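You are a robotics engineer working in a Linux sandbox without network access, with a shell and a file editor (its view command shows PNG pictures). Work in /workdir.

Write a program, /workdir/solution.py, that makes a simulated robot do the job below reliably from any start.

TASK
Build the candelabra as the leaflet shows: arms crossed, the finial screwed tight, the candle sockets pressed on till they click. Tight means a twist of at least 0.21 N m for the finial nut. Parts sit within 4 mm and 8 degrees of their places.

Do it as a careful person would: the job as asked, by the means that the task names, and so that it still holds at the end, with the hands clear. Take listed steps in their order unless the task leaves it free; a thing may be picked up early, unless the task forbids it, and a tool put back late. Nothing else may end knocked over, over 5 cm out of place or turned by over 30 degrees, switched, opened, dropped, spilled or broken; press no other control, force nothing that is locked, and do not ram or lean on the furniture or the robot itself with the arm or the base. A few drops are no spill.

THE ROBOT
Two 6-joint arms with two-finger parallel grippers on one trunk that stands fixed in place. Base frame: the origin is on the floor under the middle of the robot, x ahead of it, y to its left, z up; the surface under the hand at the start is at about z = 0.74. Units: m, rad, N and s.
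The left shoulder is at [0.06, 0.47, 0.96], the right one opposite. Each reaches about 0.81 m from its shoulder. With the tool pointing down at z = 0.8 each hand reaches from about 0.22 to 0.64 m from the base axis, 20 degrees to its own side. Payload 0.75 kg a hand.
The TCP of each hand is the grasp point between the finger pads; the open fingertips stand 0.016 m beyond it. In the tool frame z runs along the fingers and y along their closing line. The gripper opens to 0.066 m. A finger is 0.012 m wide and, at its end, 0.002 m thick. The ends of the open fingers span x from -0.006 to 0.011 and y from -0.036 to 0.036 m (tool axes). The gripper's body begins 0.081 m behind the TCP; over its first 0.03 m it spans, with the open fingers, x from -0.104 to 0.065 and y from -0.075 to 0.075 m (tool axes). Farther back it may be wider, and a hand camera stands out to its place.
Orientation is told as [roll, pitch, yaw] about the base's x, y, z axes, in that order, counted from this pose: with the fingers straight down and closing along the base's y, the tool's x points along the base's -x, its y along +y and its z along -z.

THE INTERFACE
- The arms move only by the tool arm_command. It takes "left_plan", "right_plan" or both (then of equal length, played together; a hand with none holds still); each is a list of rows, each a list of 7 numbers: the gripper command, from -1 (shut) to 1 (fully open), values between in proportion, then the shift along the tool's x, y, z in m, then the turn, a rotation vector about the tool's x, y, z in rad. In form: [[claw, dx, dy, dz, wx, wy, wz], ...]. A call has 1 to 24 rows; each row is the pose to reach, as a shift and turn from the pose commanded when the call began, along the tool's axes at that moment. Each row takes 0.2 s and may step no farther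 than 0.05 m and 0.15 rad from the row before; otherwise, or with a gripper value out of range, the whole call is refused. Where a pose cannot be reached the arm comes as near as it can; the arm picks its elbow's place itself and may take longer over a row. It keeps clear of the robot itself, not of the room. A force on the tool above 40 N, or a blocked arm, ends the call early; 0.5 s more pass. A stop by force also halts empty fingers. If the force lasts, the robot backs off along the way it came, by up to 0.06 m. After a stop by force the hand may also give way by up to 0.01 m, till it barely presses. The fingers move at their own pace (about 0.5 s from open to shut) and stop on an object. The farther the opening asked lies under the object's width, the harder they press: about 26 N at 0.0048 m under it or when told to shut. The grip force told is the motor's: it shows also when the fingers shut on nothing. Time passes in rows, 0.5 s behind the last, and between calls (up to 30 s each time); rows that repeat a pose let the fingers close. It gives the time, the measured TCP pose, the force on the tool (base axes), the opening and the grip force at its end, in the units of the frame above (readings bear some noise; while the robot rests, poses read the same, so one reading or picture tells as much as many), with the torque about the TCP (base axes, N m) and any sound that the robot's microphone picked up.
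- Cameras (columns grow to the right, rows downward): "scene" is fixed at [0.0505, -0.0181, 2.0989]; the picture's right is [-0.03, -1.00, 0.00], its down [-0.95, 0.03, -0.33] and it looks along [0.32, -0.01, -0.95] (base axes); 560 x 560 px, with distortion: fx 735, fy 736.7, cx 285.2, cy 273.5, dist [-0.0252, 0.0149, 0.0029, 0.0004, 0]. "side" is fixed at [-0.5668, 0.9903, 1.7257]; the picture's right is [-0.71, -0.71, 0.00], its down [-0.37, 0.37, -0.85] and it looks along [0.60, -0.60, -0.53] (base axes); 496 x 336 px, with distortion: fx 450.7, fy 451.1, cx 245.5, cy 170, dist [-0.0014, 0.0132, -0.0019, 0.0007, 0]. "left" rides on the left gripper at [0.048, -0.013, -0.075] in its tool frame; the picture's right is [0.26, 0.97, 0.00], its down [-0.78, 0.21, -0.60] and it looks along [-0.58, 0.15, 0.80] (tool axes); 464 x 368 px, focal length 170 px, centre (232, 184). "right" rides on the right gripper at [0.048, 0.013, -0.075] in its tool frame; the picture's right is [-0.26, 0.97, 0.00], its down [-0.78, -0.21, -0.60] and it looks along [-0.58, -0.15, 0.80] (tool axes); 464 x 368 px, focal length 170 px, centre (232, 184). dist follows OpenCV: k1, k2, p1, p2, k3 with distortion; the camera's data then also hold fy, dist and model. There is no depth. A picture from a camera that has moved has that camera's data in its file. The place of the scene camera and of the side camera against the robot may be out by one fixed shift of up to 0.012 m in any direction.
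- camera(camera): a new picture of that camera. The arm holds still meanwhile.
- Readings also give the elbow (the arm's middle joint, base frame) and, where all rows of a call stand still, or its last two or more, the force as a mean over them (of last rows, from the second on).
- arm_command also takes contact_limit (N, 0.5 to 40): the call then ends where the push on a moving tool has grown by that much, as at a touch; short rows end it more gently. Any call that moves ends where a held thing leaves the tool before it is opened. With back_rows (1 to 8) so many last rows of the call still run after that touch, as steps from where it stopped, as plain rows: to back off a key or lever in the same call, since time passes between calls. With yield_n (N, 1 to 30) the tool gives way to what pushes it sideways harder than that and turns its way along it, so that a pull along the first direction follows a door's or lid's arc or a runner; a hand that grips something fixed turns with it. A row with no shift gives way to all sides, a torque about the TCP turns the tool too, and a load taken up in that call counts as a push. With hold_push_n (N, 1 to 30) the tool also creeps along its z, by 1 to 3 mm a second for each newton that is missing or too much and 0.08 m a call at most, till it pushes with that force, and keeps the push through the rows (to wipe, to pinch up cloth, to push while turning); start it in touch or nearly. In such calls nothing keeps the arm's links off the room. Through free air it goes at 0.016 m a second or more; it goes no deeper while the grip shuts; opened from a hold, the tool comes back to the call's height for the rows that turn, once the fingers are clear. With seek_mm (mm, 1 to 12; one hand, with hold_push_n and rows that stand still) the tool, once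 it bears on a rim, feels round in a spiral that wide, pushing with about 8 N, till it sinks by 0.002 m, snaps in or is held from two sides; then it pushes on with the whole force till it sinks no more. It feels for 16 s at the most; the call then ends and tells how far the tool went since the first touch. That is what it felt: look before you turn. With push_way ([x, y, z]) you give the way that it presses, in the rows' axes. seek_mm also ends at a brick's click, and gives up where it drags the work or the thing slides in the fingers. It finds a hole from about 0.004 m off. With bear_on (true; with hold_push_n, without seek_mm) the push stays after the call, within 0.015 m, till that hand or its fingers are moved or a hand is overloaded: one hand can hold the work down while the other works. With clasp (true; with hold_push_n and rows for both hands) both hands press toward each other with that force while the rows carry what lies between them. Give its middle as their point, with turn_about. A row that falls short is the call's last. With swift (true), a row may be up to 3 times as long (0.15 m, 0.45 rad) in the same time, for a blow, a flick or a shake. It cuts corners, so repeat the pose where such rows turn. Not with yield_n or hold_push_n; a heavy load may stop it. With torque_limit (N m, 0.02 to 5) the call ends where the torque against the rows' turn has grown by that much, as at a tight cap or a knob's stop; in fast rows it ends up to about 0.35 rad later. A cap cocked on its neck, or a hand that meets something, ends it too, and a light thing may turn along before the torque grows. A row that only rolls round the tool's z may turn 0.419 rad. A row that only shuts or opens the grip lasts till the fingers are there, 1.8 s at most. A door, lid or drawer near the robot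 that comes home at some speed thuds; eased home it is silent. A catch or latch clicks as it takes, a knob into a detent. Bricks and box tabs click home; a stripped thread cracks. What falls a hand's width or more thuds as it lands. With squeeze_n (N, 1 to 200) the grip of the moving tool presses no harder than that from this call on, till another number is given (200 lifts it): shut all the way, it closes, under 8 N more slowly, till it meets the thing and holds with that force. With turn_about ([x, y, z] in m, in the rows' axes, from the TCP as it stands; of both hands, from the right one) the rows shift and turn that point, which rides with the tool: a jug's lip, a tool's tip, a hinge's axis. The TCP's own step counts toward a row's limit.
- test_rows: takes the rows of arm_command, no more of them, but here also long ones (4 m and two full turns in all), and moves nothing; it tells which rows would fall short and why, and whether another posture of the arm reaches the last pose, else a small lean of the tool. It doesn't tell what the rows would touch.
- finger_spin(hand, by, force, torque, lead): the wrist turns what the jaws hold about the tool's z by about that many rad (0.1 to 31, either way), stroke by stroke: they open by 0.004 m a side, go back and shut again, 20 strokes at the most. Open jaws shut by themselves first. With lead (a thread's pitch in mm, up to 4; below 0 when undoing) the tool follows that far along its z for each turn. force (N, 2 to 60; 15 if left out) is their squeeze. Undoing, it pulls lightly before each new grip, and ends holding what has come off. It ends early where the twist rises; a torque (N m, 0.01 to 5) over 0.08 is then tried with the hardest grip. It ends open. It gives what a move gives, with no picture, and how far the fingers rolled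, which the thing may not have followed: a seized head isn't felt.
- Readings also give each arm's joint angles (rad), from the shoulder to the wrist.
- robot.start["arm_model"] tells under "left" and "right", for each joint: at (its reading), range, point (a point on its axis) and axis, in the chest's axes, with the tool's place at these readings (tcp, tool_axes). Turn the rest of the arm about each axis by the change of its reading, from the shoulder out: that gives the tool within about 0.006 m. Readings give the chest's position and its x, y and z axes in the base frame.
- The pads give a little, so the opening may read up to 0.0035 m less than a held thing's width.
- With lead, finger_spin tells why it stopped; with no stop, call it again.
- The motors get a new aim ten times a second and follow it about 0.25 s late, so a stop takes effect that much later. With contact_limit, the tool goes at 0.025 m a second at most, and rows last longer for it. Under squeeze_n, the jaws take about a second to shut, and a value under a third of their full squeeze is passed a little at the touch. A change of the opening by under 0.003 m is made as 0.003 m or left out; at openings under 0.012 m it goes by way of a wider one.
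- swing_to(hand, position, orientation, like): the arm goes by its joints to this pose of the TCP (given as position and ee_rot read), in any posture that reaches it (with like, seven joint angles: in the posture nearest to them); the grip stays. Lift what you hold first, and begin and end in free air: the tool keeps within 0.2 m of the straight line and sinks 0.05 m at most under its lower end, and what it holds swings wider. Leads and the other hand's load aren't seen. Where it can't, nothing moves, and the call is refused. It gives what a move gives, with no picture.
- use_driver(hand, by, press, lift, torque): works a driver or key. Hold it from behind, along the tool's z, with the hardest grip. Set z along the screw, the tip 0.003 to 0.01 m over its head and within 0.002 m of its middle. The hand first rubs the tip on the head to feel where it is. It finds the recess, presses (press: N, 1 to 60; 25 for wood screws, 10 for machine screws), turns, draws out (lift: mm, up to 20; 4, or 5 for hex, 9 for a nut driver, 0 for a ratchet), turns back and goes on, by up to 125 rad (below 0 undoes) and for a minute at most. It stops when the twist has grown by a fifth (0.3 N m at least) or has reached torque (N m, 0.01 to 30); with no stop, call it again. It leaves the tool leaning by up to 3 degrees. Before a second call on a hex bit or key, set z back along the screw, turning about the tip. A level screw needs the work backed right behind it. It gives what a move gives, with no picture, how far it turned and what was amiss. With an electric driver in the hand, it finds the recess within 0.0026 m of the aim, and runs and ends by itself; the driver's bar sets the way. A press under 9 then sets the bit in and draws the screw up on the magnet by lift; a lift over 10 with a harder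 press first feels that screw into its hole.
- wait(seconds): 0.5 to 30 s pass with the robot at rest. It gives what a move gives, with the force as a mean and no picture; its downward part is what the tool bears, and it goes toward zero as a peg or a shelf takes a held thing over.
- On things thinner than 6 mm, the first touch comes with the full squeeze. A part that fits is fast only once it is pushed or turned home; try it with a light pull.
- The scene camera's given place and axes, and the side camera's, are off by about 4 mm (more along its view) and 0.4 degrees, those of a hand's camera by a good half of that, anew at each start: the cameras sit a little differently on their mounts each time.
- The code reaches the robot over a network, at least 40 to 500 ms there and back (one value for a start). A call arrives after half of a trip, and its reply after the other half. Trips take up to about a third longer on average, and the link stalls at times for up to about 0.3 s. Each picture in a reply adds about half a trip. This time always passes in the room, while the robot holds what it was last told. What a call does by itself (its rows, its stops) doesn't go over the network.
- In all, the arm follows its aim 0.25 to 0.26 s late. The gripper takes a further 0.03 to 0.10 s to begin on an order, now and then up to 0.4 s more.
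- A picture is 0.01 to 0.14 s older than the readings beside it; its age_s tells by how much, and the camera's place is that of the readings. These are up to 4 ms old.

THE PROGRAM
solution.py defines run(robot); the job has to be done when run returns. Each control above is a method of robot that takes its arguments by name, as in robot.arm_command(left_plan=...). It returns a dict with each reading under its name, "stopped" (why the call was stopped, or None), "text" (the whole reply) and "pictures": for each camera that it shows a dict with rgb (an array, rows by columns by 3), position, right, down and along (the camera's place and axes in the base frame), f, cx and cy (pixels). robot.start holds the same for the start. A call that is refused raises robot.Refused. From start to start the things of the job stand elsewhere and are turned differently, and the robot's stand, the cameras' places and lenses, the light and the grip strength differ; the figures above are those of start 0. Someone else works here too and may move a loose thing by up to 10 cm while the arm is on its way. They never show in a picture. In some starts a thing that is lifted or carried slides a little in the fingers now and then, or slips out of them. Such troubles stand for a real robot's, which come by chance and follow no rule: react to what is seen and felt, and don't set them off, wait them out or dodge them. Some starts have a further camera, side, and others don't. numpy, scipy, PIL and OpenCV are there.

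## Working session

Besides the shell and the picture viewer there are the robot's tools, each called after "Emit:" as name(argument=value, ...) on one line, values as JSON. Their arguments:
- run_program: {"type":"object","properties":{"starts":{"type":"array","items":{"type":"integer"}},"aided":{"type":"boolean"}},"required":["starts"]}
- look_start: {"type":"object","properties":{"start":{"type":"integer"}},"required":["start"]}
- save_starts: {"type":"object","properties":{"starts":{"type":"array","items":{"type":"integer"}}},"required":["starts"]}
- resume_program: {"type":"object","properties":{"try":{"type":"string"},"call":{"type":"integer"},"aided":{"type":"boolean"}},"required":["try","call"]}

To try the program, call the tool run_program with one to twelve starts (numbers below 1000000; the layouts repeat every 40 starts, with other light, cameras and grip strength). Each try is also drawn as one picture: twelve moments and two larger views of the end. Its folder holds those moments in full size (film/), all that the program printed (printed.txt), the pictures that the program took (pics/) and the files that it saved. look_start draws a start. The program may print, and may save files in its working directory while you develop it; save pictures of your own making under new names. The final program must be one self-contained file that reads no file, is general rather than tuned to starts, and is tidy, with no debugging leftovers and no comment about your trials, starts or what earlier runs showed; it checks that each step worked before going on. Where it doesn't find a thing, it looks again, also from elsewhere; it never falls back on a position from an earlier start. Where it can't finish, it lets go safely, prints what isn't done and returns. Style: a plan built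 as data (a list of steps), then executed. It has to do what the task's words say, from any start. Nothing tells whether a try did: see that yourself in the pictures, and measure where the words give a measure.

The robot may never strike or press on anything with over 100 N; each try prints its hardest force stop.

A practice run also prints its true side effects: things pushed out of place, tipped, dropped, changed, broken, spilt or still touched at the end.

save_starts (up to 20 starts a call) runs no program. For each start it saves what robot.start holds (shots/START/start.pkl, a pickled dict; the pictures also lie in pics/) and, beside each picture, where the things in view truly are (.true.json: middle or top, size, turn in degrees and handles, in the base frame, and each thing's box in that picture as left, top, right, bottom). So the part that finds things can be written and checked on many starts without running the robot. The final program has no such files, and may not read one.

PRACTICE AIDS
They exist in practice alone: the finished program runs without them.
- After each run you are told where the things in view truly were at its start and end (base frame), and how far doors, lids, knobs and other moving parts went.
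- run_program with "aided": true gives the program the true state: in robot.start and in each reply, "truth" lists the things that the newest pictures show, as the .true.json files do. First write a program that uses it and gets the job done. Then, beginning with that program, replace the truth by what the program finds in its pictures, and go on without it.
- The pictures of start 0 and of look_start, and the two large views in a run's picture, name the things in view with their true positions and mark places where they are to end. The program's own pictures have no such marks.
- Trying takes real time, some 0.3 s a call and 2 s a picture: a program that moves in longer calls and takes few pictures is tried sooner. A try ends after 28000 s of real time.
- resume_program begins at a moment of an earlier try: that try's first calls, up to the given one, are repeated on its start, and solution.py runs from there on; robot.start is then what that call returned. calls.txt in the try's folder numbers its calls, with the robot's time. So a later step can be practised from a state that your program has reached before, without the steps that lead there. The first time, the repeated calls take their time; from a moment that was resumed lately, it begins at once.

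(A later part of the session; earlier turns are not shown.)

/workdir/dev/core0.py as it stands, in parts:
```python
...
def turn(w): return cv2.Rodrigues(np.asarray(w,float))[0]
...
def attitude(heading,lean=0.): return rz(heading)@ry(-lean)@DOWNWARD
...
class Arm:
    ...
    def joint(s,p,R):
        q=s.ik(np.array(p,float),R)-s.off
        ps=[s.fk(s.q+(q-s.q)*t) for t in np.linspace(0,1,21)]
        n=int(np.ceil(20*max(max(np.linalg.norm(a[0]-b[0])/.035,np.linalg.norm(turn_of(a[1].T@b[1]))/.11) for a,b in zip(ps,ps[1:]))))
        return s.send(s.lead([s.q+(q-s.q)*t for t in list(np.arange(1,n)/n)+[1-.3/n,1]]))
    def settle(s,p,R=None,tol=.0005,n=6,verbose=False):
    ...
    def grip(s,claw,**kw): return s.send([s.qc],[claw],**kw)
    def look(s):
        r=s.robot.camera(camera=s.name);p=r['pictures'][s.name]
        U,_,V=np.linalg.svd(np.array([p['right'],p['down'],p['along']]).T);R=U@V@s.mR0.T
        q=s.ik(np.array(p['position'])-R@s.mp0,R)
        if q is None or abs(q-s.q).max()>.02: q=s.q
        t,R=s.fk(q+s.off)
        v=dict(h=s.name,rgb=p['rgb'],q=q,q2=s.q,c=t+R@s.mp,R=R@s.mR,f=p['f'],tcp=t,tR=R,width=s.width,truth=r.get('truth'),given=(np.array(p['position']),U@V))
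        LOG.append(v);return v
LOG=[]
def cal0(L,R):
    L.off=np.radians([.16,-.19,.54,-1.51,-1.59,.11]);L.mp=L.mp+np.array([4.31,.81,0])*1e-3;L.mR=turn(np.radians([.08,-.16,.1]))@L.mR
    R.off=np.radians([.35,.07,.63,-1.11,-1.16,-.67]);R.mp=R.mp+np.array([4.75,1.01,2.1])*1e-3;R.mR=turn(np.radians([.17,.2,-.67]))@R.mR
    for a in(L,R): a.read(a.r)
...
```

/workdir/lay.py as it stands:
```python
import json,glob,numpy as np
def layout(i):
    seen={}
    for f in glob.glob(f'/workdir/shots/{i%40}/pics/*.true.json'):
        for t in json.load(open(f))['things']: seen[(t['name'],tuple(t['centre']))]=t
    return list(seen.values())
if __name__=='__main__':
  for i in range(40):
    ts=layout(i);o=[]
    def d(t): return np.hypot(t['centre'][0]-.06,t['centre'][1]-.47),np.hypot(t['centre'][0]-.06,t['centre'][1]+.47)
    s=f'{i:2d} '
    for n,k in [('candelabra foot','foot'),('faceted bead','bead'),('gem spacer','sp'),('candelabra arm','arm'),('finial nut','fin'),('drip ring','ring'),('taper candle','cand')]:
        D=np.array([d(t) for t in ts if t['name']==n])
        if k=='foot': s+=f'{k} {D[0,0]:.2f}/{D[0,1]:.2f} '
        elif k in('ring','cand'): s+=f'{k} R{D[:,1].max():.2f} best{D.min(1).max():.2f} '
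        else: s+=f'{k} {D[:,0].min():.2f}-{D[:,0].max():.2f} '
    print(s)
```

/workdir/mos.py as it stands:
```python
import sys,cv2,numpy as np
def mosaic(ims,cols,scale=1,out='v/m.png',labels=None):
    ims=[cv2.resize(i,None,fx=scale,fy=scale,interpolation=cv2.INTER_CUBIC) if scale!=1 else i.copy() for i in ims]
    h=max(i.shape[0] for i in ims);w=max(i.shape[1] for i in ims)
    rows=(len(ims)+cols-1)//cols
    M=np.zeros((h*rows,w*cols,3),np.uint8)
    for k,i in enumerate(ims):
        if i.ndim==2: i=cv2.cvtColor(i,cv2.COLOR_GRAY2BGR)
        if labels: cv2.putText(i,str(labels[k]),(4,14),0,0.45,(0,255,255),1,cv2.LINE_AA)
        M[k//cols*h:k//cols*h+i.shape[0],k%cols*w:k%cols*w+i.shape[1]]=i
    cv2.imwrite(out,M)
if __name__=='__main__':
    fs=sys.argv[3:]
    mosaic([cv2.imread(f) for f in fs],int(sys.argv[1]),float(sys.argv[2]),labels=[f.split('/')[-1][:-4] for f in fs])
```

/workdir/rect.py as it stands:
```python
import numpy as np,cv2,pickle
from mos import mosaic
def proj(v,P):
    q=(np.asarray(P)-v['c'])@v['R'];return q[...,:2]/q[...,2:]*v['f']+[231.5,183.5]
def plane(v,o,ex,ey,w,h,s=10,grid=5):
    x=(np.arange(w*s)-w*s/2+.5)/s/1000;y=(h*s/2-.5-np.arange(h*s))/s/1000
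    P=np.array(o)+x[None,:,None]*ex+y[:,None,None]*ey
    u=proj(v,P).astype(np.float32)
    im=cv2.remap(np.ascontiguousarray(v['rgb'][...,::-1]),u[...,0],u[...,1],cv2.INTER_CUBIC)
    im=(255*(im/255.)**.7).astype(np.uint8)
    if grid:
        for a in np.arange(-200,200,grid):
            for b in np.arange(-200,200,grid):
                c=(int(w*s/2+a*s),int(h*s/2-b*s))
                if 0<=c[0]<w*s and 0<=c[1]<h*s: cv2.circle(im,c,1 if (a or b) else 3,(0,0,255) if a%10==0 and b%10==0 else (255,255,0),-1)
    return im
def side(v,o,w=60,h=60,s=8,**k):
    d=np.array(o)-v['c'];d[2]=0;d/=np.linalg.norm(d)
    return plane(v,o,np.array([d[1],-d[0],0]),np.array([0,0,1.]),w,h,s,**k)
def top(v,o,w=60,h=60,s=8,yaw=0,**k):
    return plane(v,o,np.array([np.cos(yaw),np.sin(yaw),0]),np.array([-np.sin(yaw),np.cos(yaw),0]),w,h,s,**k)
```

```bash
cd /workdir
cat > dev/e5.py <<'E'
def run(robot):
  try:
    L=Arm(robot,'left');R=Arm(robot,'right')
    for A in (L,R):
        s=A.side
        A.joint([.04,.73*s,1.05],attitude(1.6*s))
    r=robot.camera(camera='scene');LOG.append(dict(h='scene',p=r['pictures']['scene'],truth=r['truth']))
    for A in (L,R):
        s=A.side
        for x,y,z,hd,ld,lean in [(.36,.27,1.0,-.6,0,0),(.40,.34,.97,-2.3,0,0),(.42,.15,.97,1.0,0,0),(.33,.12,.97,.2,2.4,.35),(.34,.30,.96,-1.6,1.2,.4),(.44,.2,.96,-2.2,-.6,.35),(.27,.2,.96,-.5,2.6,.3),(.36,.22,.96,.9,-2.1,.4)]:
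            A.joint([x,y*s,z],turn(np.array([np.sin(ld*s),-np.cos(ld*s),0])*lean)@attitude(hd*s));A.look()
        A.joint([.04,.73*s,1.05],attitude(1.6*s))
  finally:
    pickle.dump(LOG,open('log.pkl','wb'))
E
cat dev/core0.py dev/e5.py > solution.py
```

```text
(no output)
```

Emit:
run_program(starts=[0,5,11,39], aided=true)

```text
start 0: the program ran to its end; ended at 105 s after 44 calls; force stops 0; side effects: none; picture: runs/009_start0/film.png
truly, at the start (base frame, m): candelabra foot middle [0.476, -0.028, 0.824], turned 102.0 degrees; faceted bead middle [0.638, 0.089, 0.754], turned 77.0 degrees; gem spacer middle [0.512, 0.29, 0.746], turned 156.0 degrees; faceted bead middle [0.577, 0.242, 0.754], turned 170.0 degrees; candelabra arm middle [0.465, 0.136, 0.763], turned 2.0 degrees; faceted bead middle [0.325, 0.05, 0.754], turned 138.0 degrees; candelabra arm middle [0.401, 0.219, 0.763], turned 10.0 degrees; drip ring middle [0.337, -0.157, 0.747], turned -95.0 degrees; taper candle middle [0.538, -0.201, 0.8], turned -102.0 degrees; drip ring middle [0.609, -0.083, 0.747], turned -5.0 degrees; taper candle middle [0.527, -0.252, 0.8], turned -102.0 degrees; drip ring middle [0.317, -0.032, 0.747], turned 162.0 degrees; taper candle middle [0.516, -0.303, 0.8], turned -102.0 degrees; drip ring middle [0.61, 0.0, 0.747], turned 157.0 degrees; taper candle middle [0.505, -0.353, 0.8], turned -102.0 degrees; finial nut middle [0.331, 0.359, 0.755], turned -145.0 degrees
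truly, at the end (base frame, m): candelabra foot middle [0.476, -0.028, 0.824], turned 102.0 degrees; faceted bead middle [0.638, 0.089, 0.754], turned 77.0 degrees; gem spacer middle [0.512, 0.29, 0.746], turned 156.0 degrees; faceted bead middle [0.577, 0.242, 0.754], turned 170.0 degrees; candelabra arm middle [0.465, 0.136, 0.763], turned 2.0 degrees; faceted bead middle [0.325, 0.05, 0.754], turned 138.0 degrees; candelabra arm middle [0.401, 0.219, 0.763], turned 10.0 degrees; drip ring middle [0.337, -0.157, 0.747], turned -95.0 degrees; taper candle middle [0.538, -0.201, 0.8], turned -102.0 degrees; drip ring middle [0.609, -0.083, 0.747], turned -5.0 degrees; taper candle middle [0.527, -0.252, 0.8], turned -102.0 degrees; drip ring middle [0.317, -0.032, 0.747], turned 162.0 degrees; taper candle middle [0.516, -0.303, 0.8], turned -102.0 degrees; drip ring middle [0.61, 0.0, 0.747], turned 157.0 degrees; taper candle middle [0.505, -0.353, 0.8], turned -102.0 degrees; finial nut middle [0.331, 0.359, 0.755], turned -145.0 degrees

start 5: the program ran to its end; ended at 100 s after 45 calls; force stops 0; side effects: none; picture: runs/009_start5/film.png
truly, at the start (base frame, m): candelabra foot middle [0.445, 0.118, 0.824], turned 93.0 degrees; faceted bead middle [0.502, 0.438, 0.754], turned 172.0 degrees; gem spacer middle [0.323, 0.169, 0.746], turned 111.0 degrees; faceted bead middle [0.425, 0.47, 0.754], turned -32.0 degrees; candelabra arm middle [0.437, 0.247, 0.763], turned 0.0 degrees; faceted bead middle [0.414, 0.394, 0.754], turned 161.0 degrees; candelabra arm middle [0.553, 0.31, 0.763], turned 6.0 degrees; drip ring middle [0.317, -0.024, 0.747], turned 39.0 degrees; taper candle middle [0.56, -0.052, 0.8], turned -89.0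 degrees; drip ring middle [0.663, -0.244, 0.747], turned 68.0 degrees; taper candle middle [0.562, -0.104, 0.8], turned -89.0 degrees; drip ring middle [0.622, 0.178, 0.747], turned -23.0 degrees; taper candle middle [0.563, -0.156, 0.8], turned -89.0 degrees; drip ring middle [0.637, 0.074, 0.747], turned 17.0 degrees; taper candle middle [0.564, -0.208, 0.8], turned -89.0 degrees; finial nut middle [0.334, 0.361, 0.755], turned -109.0 degrees
truly, at the end (base frame, m): candelabra foot middle [0.515, 0.081, 0.824], turned 93.0 degrees; faceted bead middle [0.502, 0.438, 0.754], turned 172.0 degrees; gem spacer middle [0.323, 0.169, 0.746], turned 111.0 degrees; faceted bead middle [0.425, 0.47, 0.754], turned -32.0 degrees; candelabra arm middle [0.437, 0.247, 0.763], turned 0.0 degrees; faceted bead middle [0.414, 0.394, 0.754], turned 161.0 degrees; candelabra arm middle [0.553, 0.31, 0.763], turned 6.0 degrees; drip ring middle [0.317, -0.024, 0.747], turned 39.0 degrees; taper candle middle [0.56, -0.052, 0.8], turned -89.0 degrees; drip ring middle [0.663, -0.244, 0.747], turned 68.0 degrees; taper candle middle [0.562, -0.104, 0.8], turned -89.0 degrees; drip ring middle [0.622, 0.178, 0.747], turned -23.0 degrees; taper candle middle [0.563, -0.156, 0.8], turned -89.0 degrees; drip ring middle [0.637, 0.074, 0.747], turned 17.0 degrees; taper candle middle [0.564, -0.208, 0.8], turned -89.0 degrees; finial nut middle [0.334, 0.361, 0.755], turned -109.0 degrees

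start 11: the program ran to its end; ended at 110 s after 45 calls; force stops 0; side effects: none; picture: runs/009_start11/film.png
truly, at the start (base frame, m): candelabra foot middle [0.531, 0.072, 0.824], turned -96.0 degrees; faceted bead middle [0.419, 0.404, 0.754], turned 34.0 degrees; gem spacer middle [0.555, 0.478, 0.746], turned -51.0 degrees; faceted bead middle [0.412, 0.261, 0.754], turned 44.0 degrees; candelabra arm middle [0.506, 0.202, 0.763], turned 179.0 degrees; faceted bead middle [0.521, 0.41, 0.754], turned 113.0 degrees; candelabra arm middle [0.604, 0.303, 0.763], turned 157.0 degrees; drip ring middle [0.44, -0.328, 0.747], turned -98.0 degrees; taper candle middle [0.658, -0.093, 0.8], turned -97.0 degrees; drip ring middle [0.371, -0.024, 0.747], turned -143.0 degrees; taper candle middle [0.651, -0.144, 0.8], turned -97.0 degrees; drip ring middle [0.388, 0.064, 0.747], turned -7.0 degrees; taper candle middle [0.645, -0.196, 0.8], turned -97.0 degrees; drip ring middle [0.657, 0.111, 0.747], turned 169.0 degrees; taper candle middle [0.639, -0.248, 0.8], turned -97.0 degrees; finial nut middle [0.349, 0.445, 0.755], turned 44.0 degrees
truly, at the end (base frame, m): candelabra foot middle [0.531, 0.072, 0.824], turned -96.0 degrees; faceted bead middle [0.419, 0.404, 0.754], turned 34.0 degrees; gem spacer middle [0.555, 0.478, 0.746], turned -51.0 degrees; faceted bead middle [0.412, 0.261, 0.754], turned 44.0 degrees; candelabra arm middle [0.506, 0.202, 0.763], turned 179.0 degrees; faceted bead middle [0.521, 0.41, 0.754], turned 113.0 degrees; candelabra arm middle [0.604, 0.303, 0.763], turned 157.0 degrees; drip ring middle [0.44, -0.328, 0.747], turned -98.0 degrees; taper candle middle [0.658, -0.093, 0.8], turned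 -97.0 degrees; drip ring middle [0.371, -0.024, 0.747], turned -143.0 degrees; taper candle middle [0.651, -0.144, 0.8], turned -97.0 degrees; drip ring middle [0.388, 0.064, 0.747], turned -7.0 degrees; taper candle middle [0.645, -0.196, 0.8], turned -97.0 degrees; drip ring middle [0.657, 0.111, 0.747], turned 169.0 degrees; taper candle middle [0.639, -0.248, 0.8], turned -97.0 degrees; finial nut middle [0.349, 0.445, 0.755], turned 44.0 degrees

start 39: the program ran to its end; ended at 113 s after 45 calls; force stops 0; side effects: none; picture: runs/009_start39/film.png
truly, at the start (base frame, m): candelabra foot middle [0.538, 0.206, 0.824], turned -99.0 degrees; faceted bead middle [0.42, 0.222, 0.754], turned -102.0 degrees; gem spacer middle [0.61, 0.41, 0.746], turned -52.0 degrees; faceted bead middle [0.328, 0.23, 0.754], turned 25.0 degrees; candelabra arm middle [0.402, 0.004, 0.763], turned -80.0 degrees; faceted bead middle [0.25, 0.514, 0.754], turned 149.0 degrees; candelabra arm middle [0.37, 0.413, 0.763], turned -57.0 degrees; drip ring middle [0.277, -0.012, 0.747], turned -55.0 degrees; taper candle middle [0.497, 0.012, 0.8], turned -91.0 degrees; drip ring middle [0.312, 0.077, 0.747], turned 161.0 degrees; taper candle middle [0.496, -0.04, 0.8], turned -91.0 degrees; drip ring middle [0.277, 0.161, 0.747], turned -9.0 degrees; taper candle middle [0.495, -0.092, 0.8], turned -91.0 degrees; drip ring middle [0.381, -0.315, 0.747], turned 121.0 degrees; taper candle middle [0.495, -0.144, 0.8], turned -91.0 degrees; finial nut middle [0.325, 0.559, 0.755], turned 46.0 degrees
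truly, at the end (base frame, m): candelabra foot middle [0.538, 0.206, 0.824], turned -99.0 degrees; faceted bead middle [0.42, 0.222, 0.754], turned -102.0 degrees; gem spacer middle [0.61, 0.41, 0.746], turned -52.0 degrees; faceted bead middle [0.328, 0.23, 0.754], turned 25.0 degrees; candelabra arm middle [0.402, 0.004, 0.763], turned -80.0 degrees; faceted bead middle [0.25, 0.514, 0.754], turned 149.0 degrees; candelabra arm middle [0.37, 0.413, 0.763], turned -57.0 degrees; drip ring middle [0.277, -0.012, 0.747], turned -55.0 degrees; taper candle middle [0.497, 0.012, 0.8], turned -91.0 degrees; drip ring middle [0.312, 0.077, 0.747], turned 161.0 degrees; taper candle middle [0.496, -0.04, 0.8], turned -91.0 degrees; drip ring middle [0.277, 0.161, 0.747], turned -9.0 degrees; taper candle middle [0.495, -0.092, 0.8], turned -91.0 degrees; drip ring middle [0.381, -0.315, 0.747], turned 121.0 degrees; taper candle middle [0.495, -0.144, 0.8], turned -91.0 degrees; finial nut middle [0.325, 0.559, 0.755], turned 46.0 degrees
```

```bash
cd /workdir; cat > t.py <<'E'
import pickle,cv2,numpy as np
from mos import mosaic
def rectify(p,z=.74,s=.0022):
    x=np.arange(.95,.1,-s);y=np.arange(.72,-.68,-s)
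    P=np.stack(np.broadcast_arrays(x[:,None],y[None],z),-1)
    q=(P-p['position'])@np.array([p['right'],p['down'],p['along']]).T
    n=q[...,:2]/q[...,2:];r2=(n**2).sum(-1,keepdims=True);k=p['dist']
    n=n*(1+k[0]*r2+k[1]*r2*r2)
    u=(n*[p['f'],p['fy']]+[p['cx'],p['cy']]-.5).astype(np.float32)
    im=cv2.remap(np.ascontiguousarray(p['rgb'][...,::-1]),u[...,0],u[...,1],cv2.INTER_LINEAR)
    for sy in(.47,-.47): cv2.circle(im,(int((.72-sy)/s),int((.95-.06)/s)),int(.56/s),(0,255,255),1,cv2.LINE_AA)
    return im
ims=[rectify(pickle.load(open(f'runs/009_start{i}/log.pkl','rb'))[0]['p']) for i in(0,5,11,39)]
L=[0,5,11,39]
for i in (4,8,16,21,22,28,30,35):
    ims.append(rectify(pickle.load(open(f'shots/{i}/start.pkl','rb'))['pictures']['scene']));L.append(i)
mosaic(ims,3,labels=L)
from lay import layout
for i in range(40):
    p=pickle.load(open(f'shots/{i}/start.pkl','rb'))['pictures']['scene']
    for t in layout(i):
        q=(np.array(t['centre'])-p['position'])@np.array([p['right'],p['down'],p['along']]).T;u=q[:2]/q[2]*p['f']+[p['cx'],p['cy']]
        if min(u.min(),560-u.max())<15: print(i,t['name'],t['centre'],u.round())
E
python3 t.py
```

```text
(no output)
```

View /workdir/v/m.png

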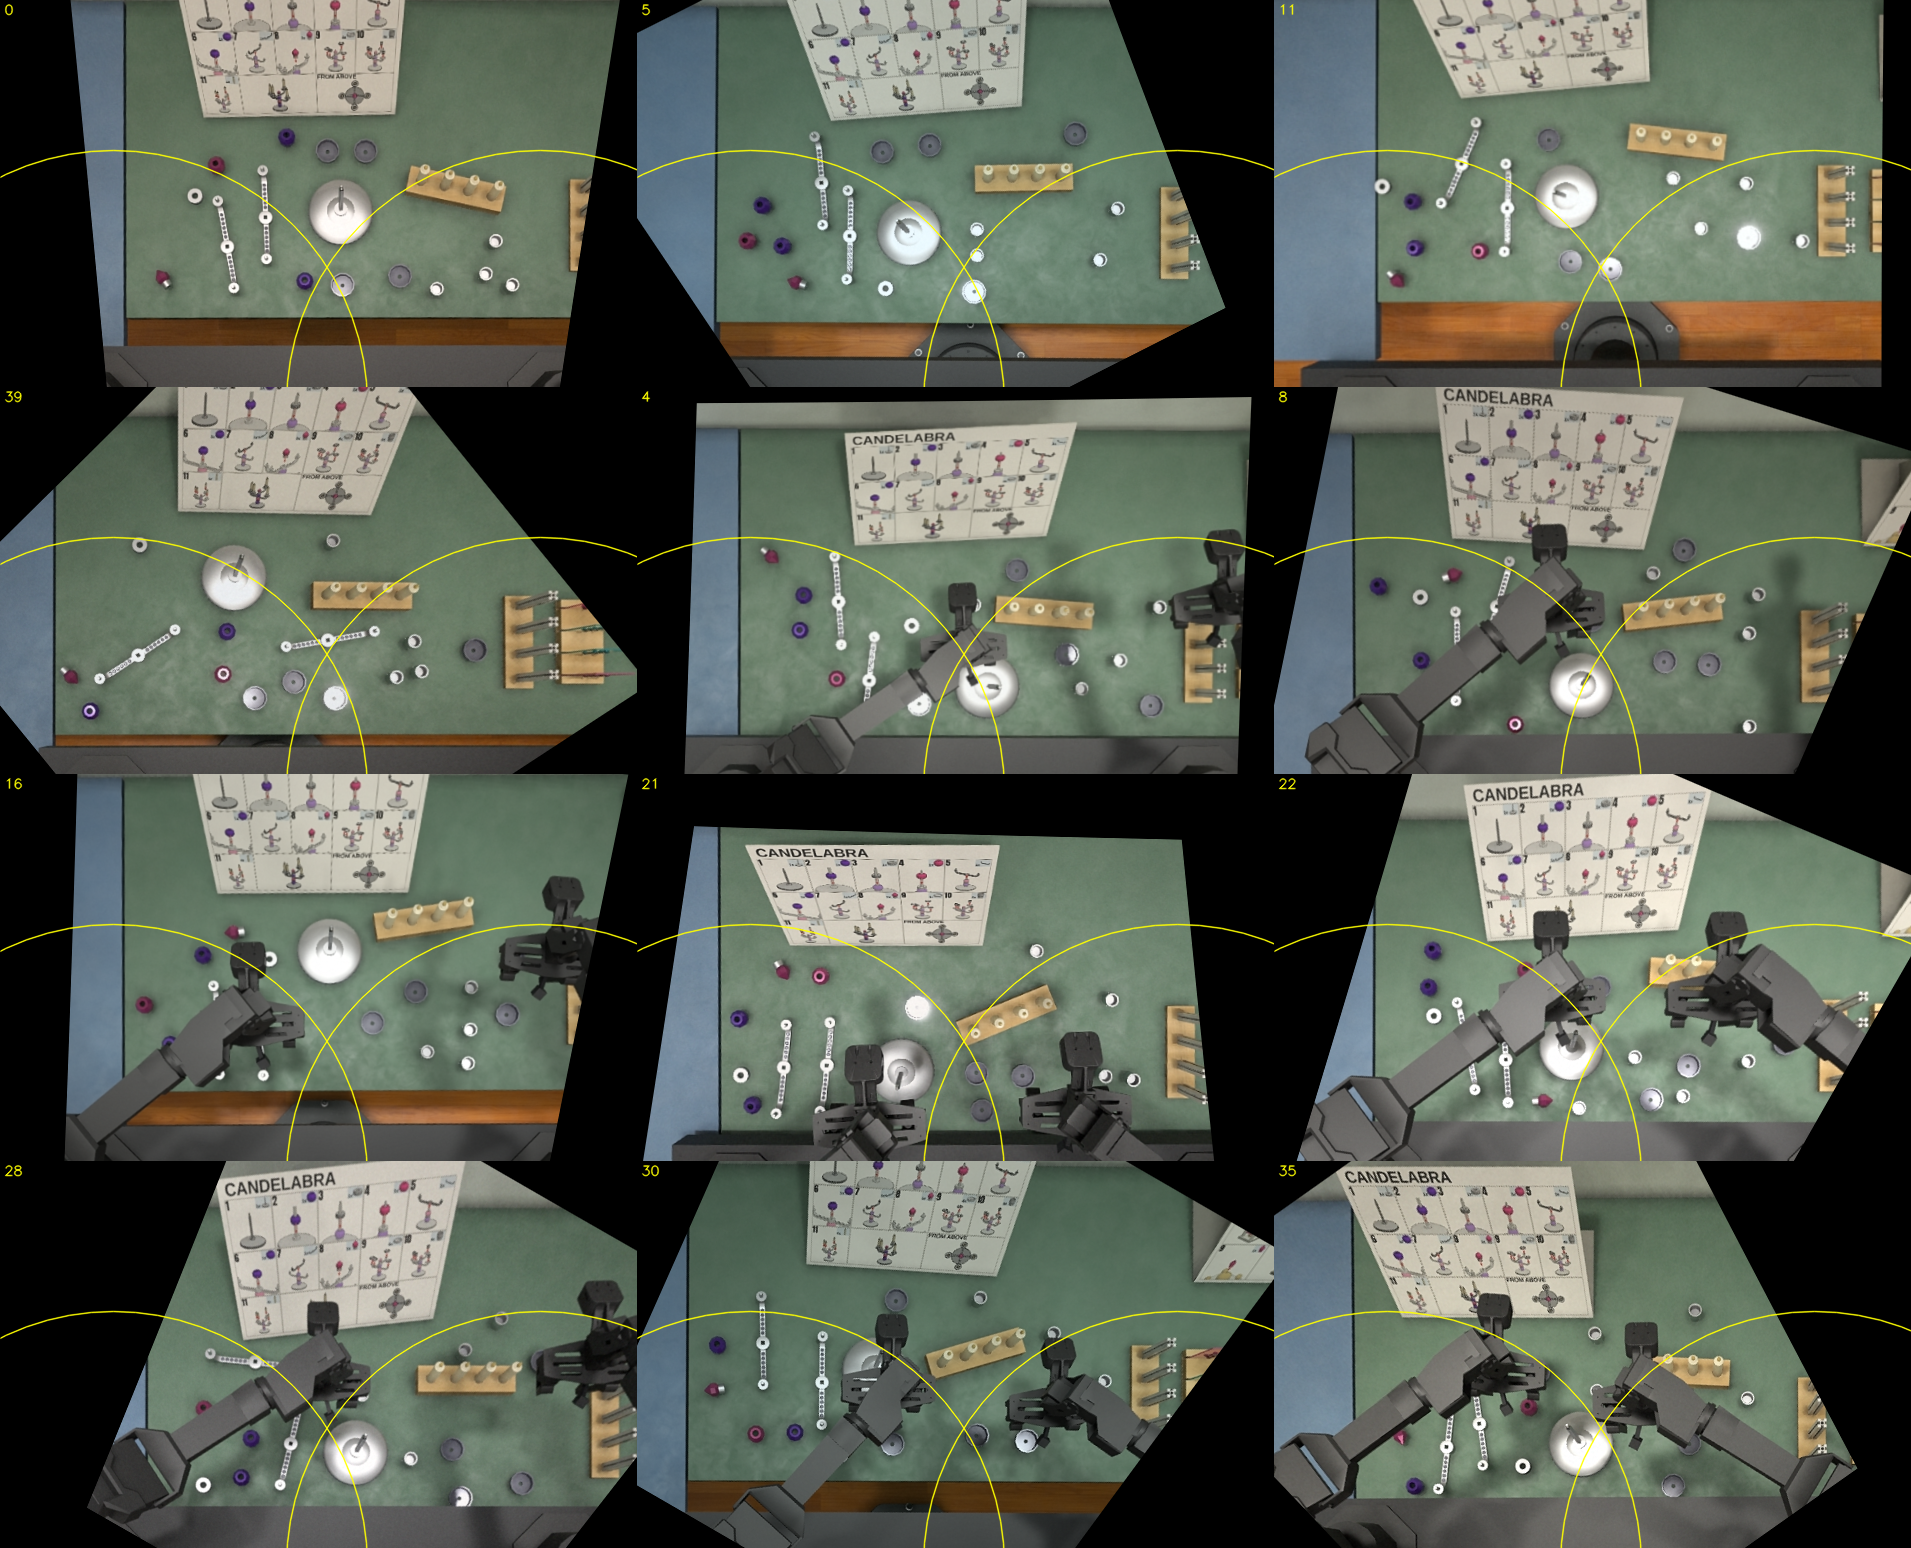

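```bash
cd /workdir
cat > dev/e6.py <<'E'
def run(robot):
  try:
    L=Arm(robot,'left');R=Arm(robot,'right');cal0(L,R)
    L.joint([.3,.2,1.0],attitude(0))
    R.joint([.33,-.05,1.07],attitude(1.57,.95))
    for hd,claw in((0,1),(-1.57,1),(-1.57,-.2),(-3.1,1)):
        L.joint([.33,.17,1.0],attitude(hd));L.grip(claw);L.settle([.33,.17,1.0],attitude(hd),n=2);v=R.look();v['other']=(L.p,L.R)
  finally:
    pickle.dump(LOG,open('log.pkl','wb'))
E
cat dev/core0.py dev/e6.py > solution.py
```

```text
(no output)
```

Emit:
run_program(starts=[0])

```text
start 0: the program ran to its end; ended at 29 s after 22 calls; force stops 0; side effects: none; picture: runs/010_start0/film.png
truly, at the start (base frame, m): candelabra foot middle [0.476, -0.028, 0.824], turned 102.0 degrees; faceted bead middle [0.638, 0.089, 0.754], turned 77.0 degrees; gem spacer middle [0.512, 0.29, 0.746], turned 156.0 degrees; faceted bead middle [0.577, 0.242, 0.754], turned 170.0 degrees; candelabra arm middle [0.465, 0.136, 0.763], turned 2.0 degrees; faceted bead middle [0.325, 0.05, 0.754], turned 138.0 degrees; candelabra arm middle [0.401, 0.219, 0.763], turned 10.0 degrees; drip ring middle [0.337, -0.157, 0.747], turned -95.0 degrees; taper candle middle [0.538, -0.201, 0.8], turned -102.0 degrees; drip ring middle [0.609, -0.083, 0.747], turned -5.0 degrees; taper candle middle [0.527, -0.252, 0.8], turned -102.0 degrees; drip ring middle [0.317, -0.032, 0.747], turned 162.0 degrees; taper candle middle [0.516, -0.303, 0.8], turned -102.0 degrees; drip ring middle [0.61, 0.0, 0.747], turned 157.0 degrees; taper candle middle [0.505, -0.353, 0.8], turned -102.0 degrees; finial nut middle [0.331, 0.359, 0.755], turned -145.0 degrees
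truly, at the end (base frame, m): candelabra foot middle [0.476, -0.028, 0.824], turned 102.0 degrees; faceted bead middle [0.638, 0.089, 0.754], turned 77.0 degrees; gem spacer middle [0.512, 0.29, 0.746], turned 156.0 degrees; faceted bead middle [0.577, 0.242, 0.754], turned 170.0 degrees; candelabra arm middle [0.465, 0.136, 0.763], turned 2.0 degrees; faceted bead middle [0.325, 0.05, 0.754], turned 138.0 degrees; candelabra arm middle [0.401, 0.219, 0.763], turned 10.0 degrees; drip ring middle [0.337, -0.157, 0.747], turned -95.0 degrees; taper candle middle [0.538, -0.201, 0.8], turned -102.0 degrees; drip ring middle [0.609, -0.083, 0.747], turned -5.0 degrees; taper candle middle [0.527, -0.252, 0.8], turned -102.0 degrees; drip ring middle [0.317, -0.032, 0.747], turned 162.0 degrees; taper candle middle [0.516, -0.303, 0.8], turned -102.0 degrees; drip ring middle [0.61, 0.0, 0.747], turned 157.0 degrees; taper candle middle [0.505, -0.353, 0.8], turned -102.0 degrees; finial nut middle [0.331, 0.359, 0.755], turned -145.0 degrees
```

```bash
cd /workdir; cat > t.py <<'E'
from rect import *
import glob
A=pickle.load(open(sorted(glob.glob('runs/*'))[-1]+'/log.pkl','rb'))
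ims=[]
for k,v in enumerate(A):
    p,R=v['other'];ex=R[:,0] if k in(0,3) else R[:,1]
    ims.append(plane(v,p-R[:,2]*.1,ex,-R[:,2],260,280,3,grid=10))
mosaic(ims,2,labels=['x right, centre z=-100','y','y','x right'])
E
python3 t.py
```

```text
(no output)
```

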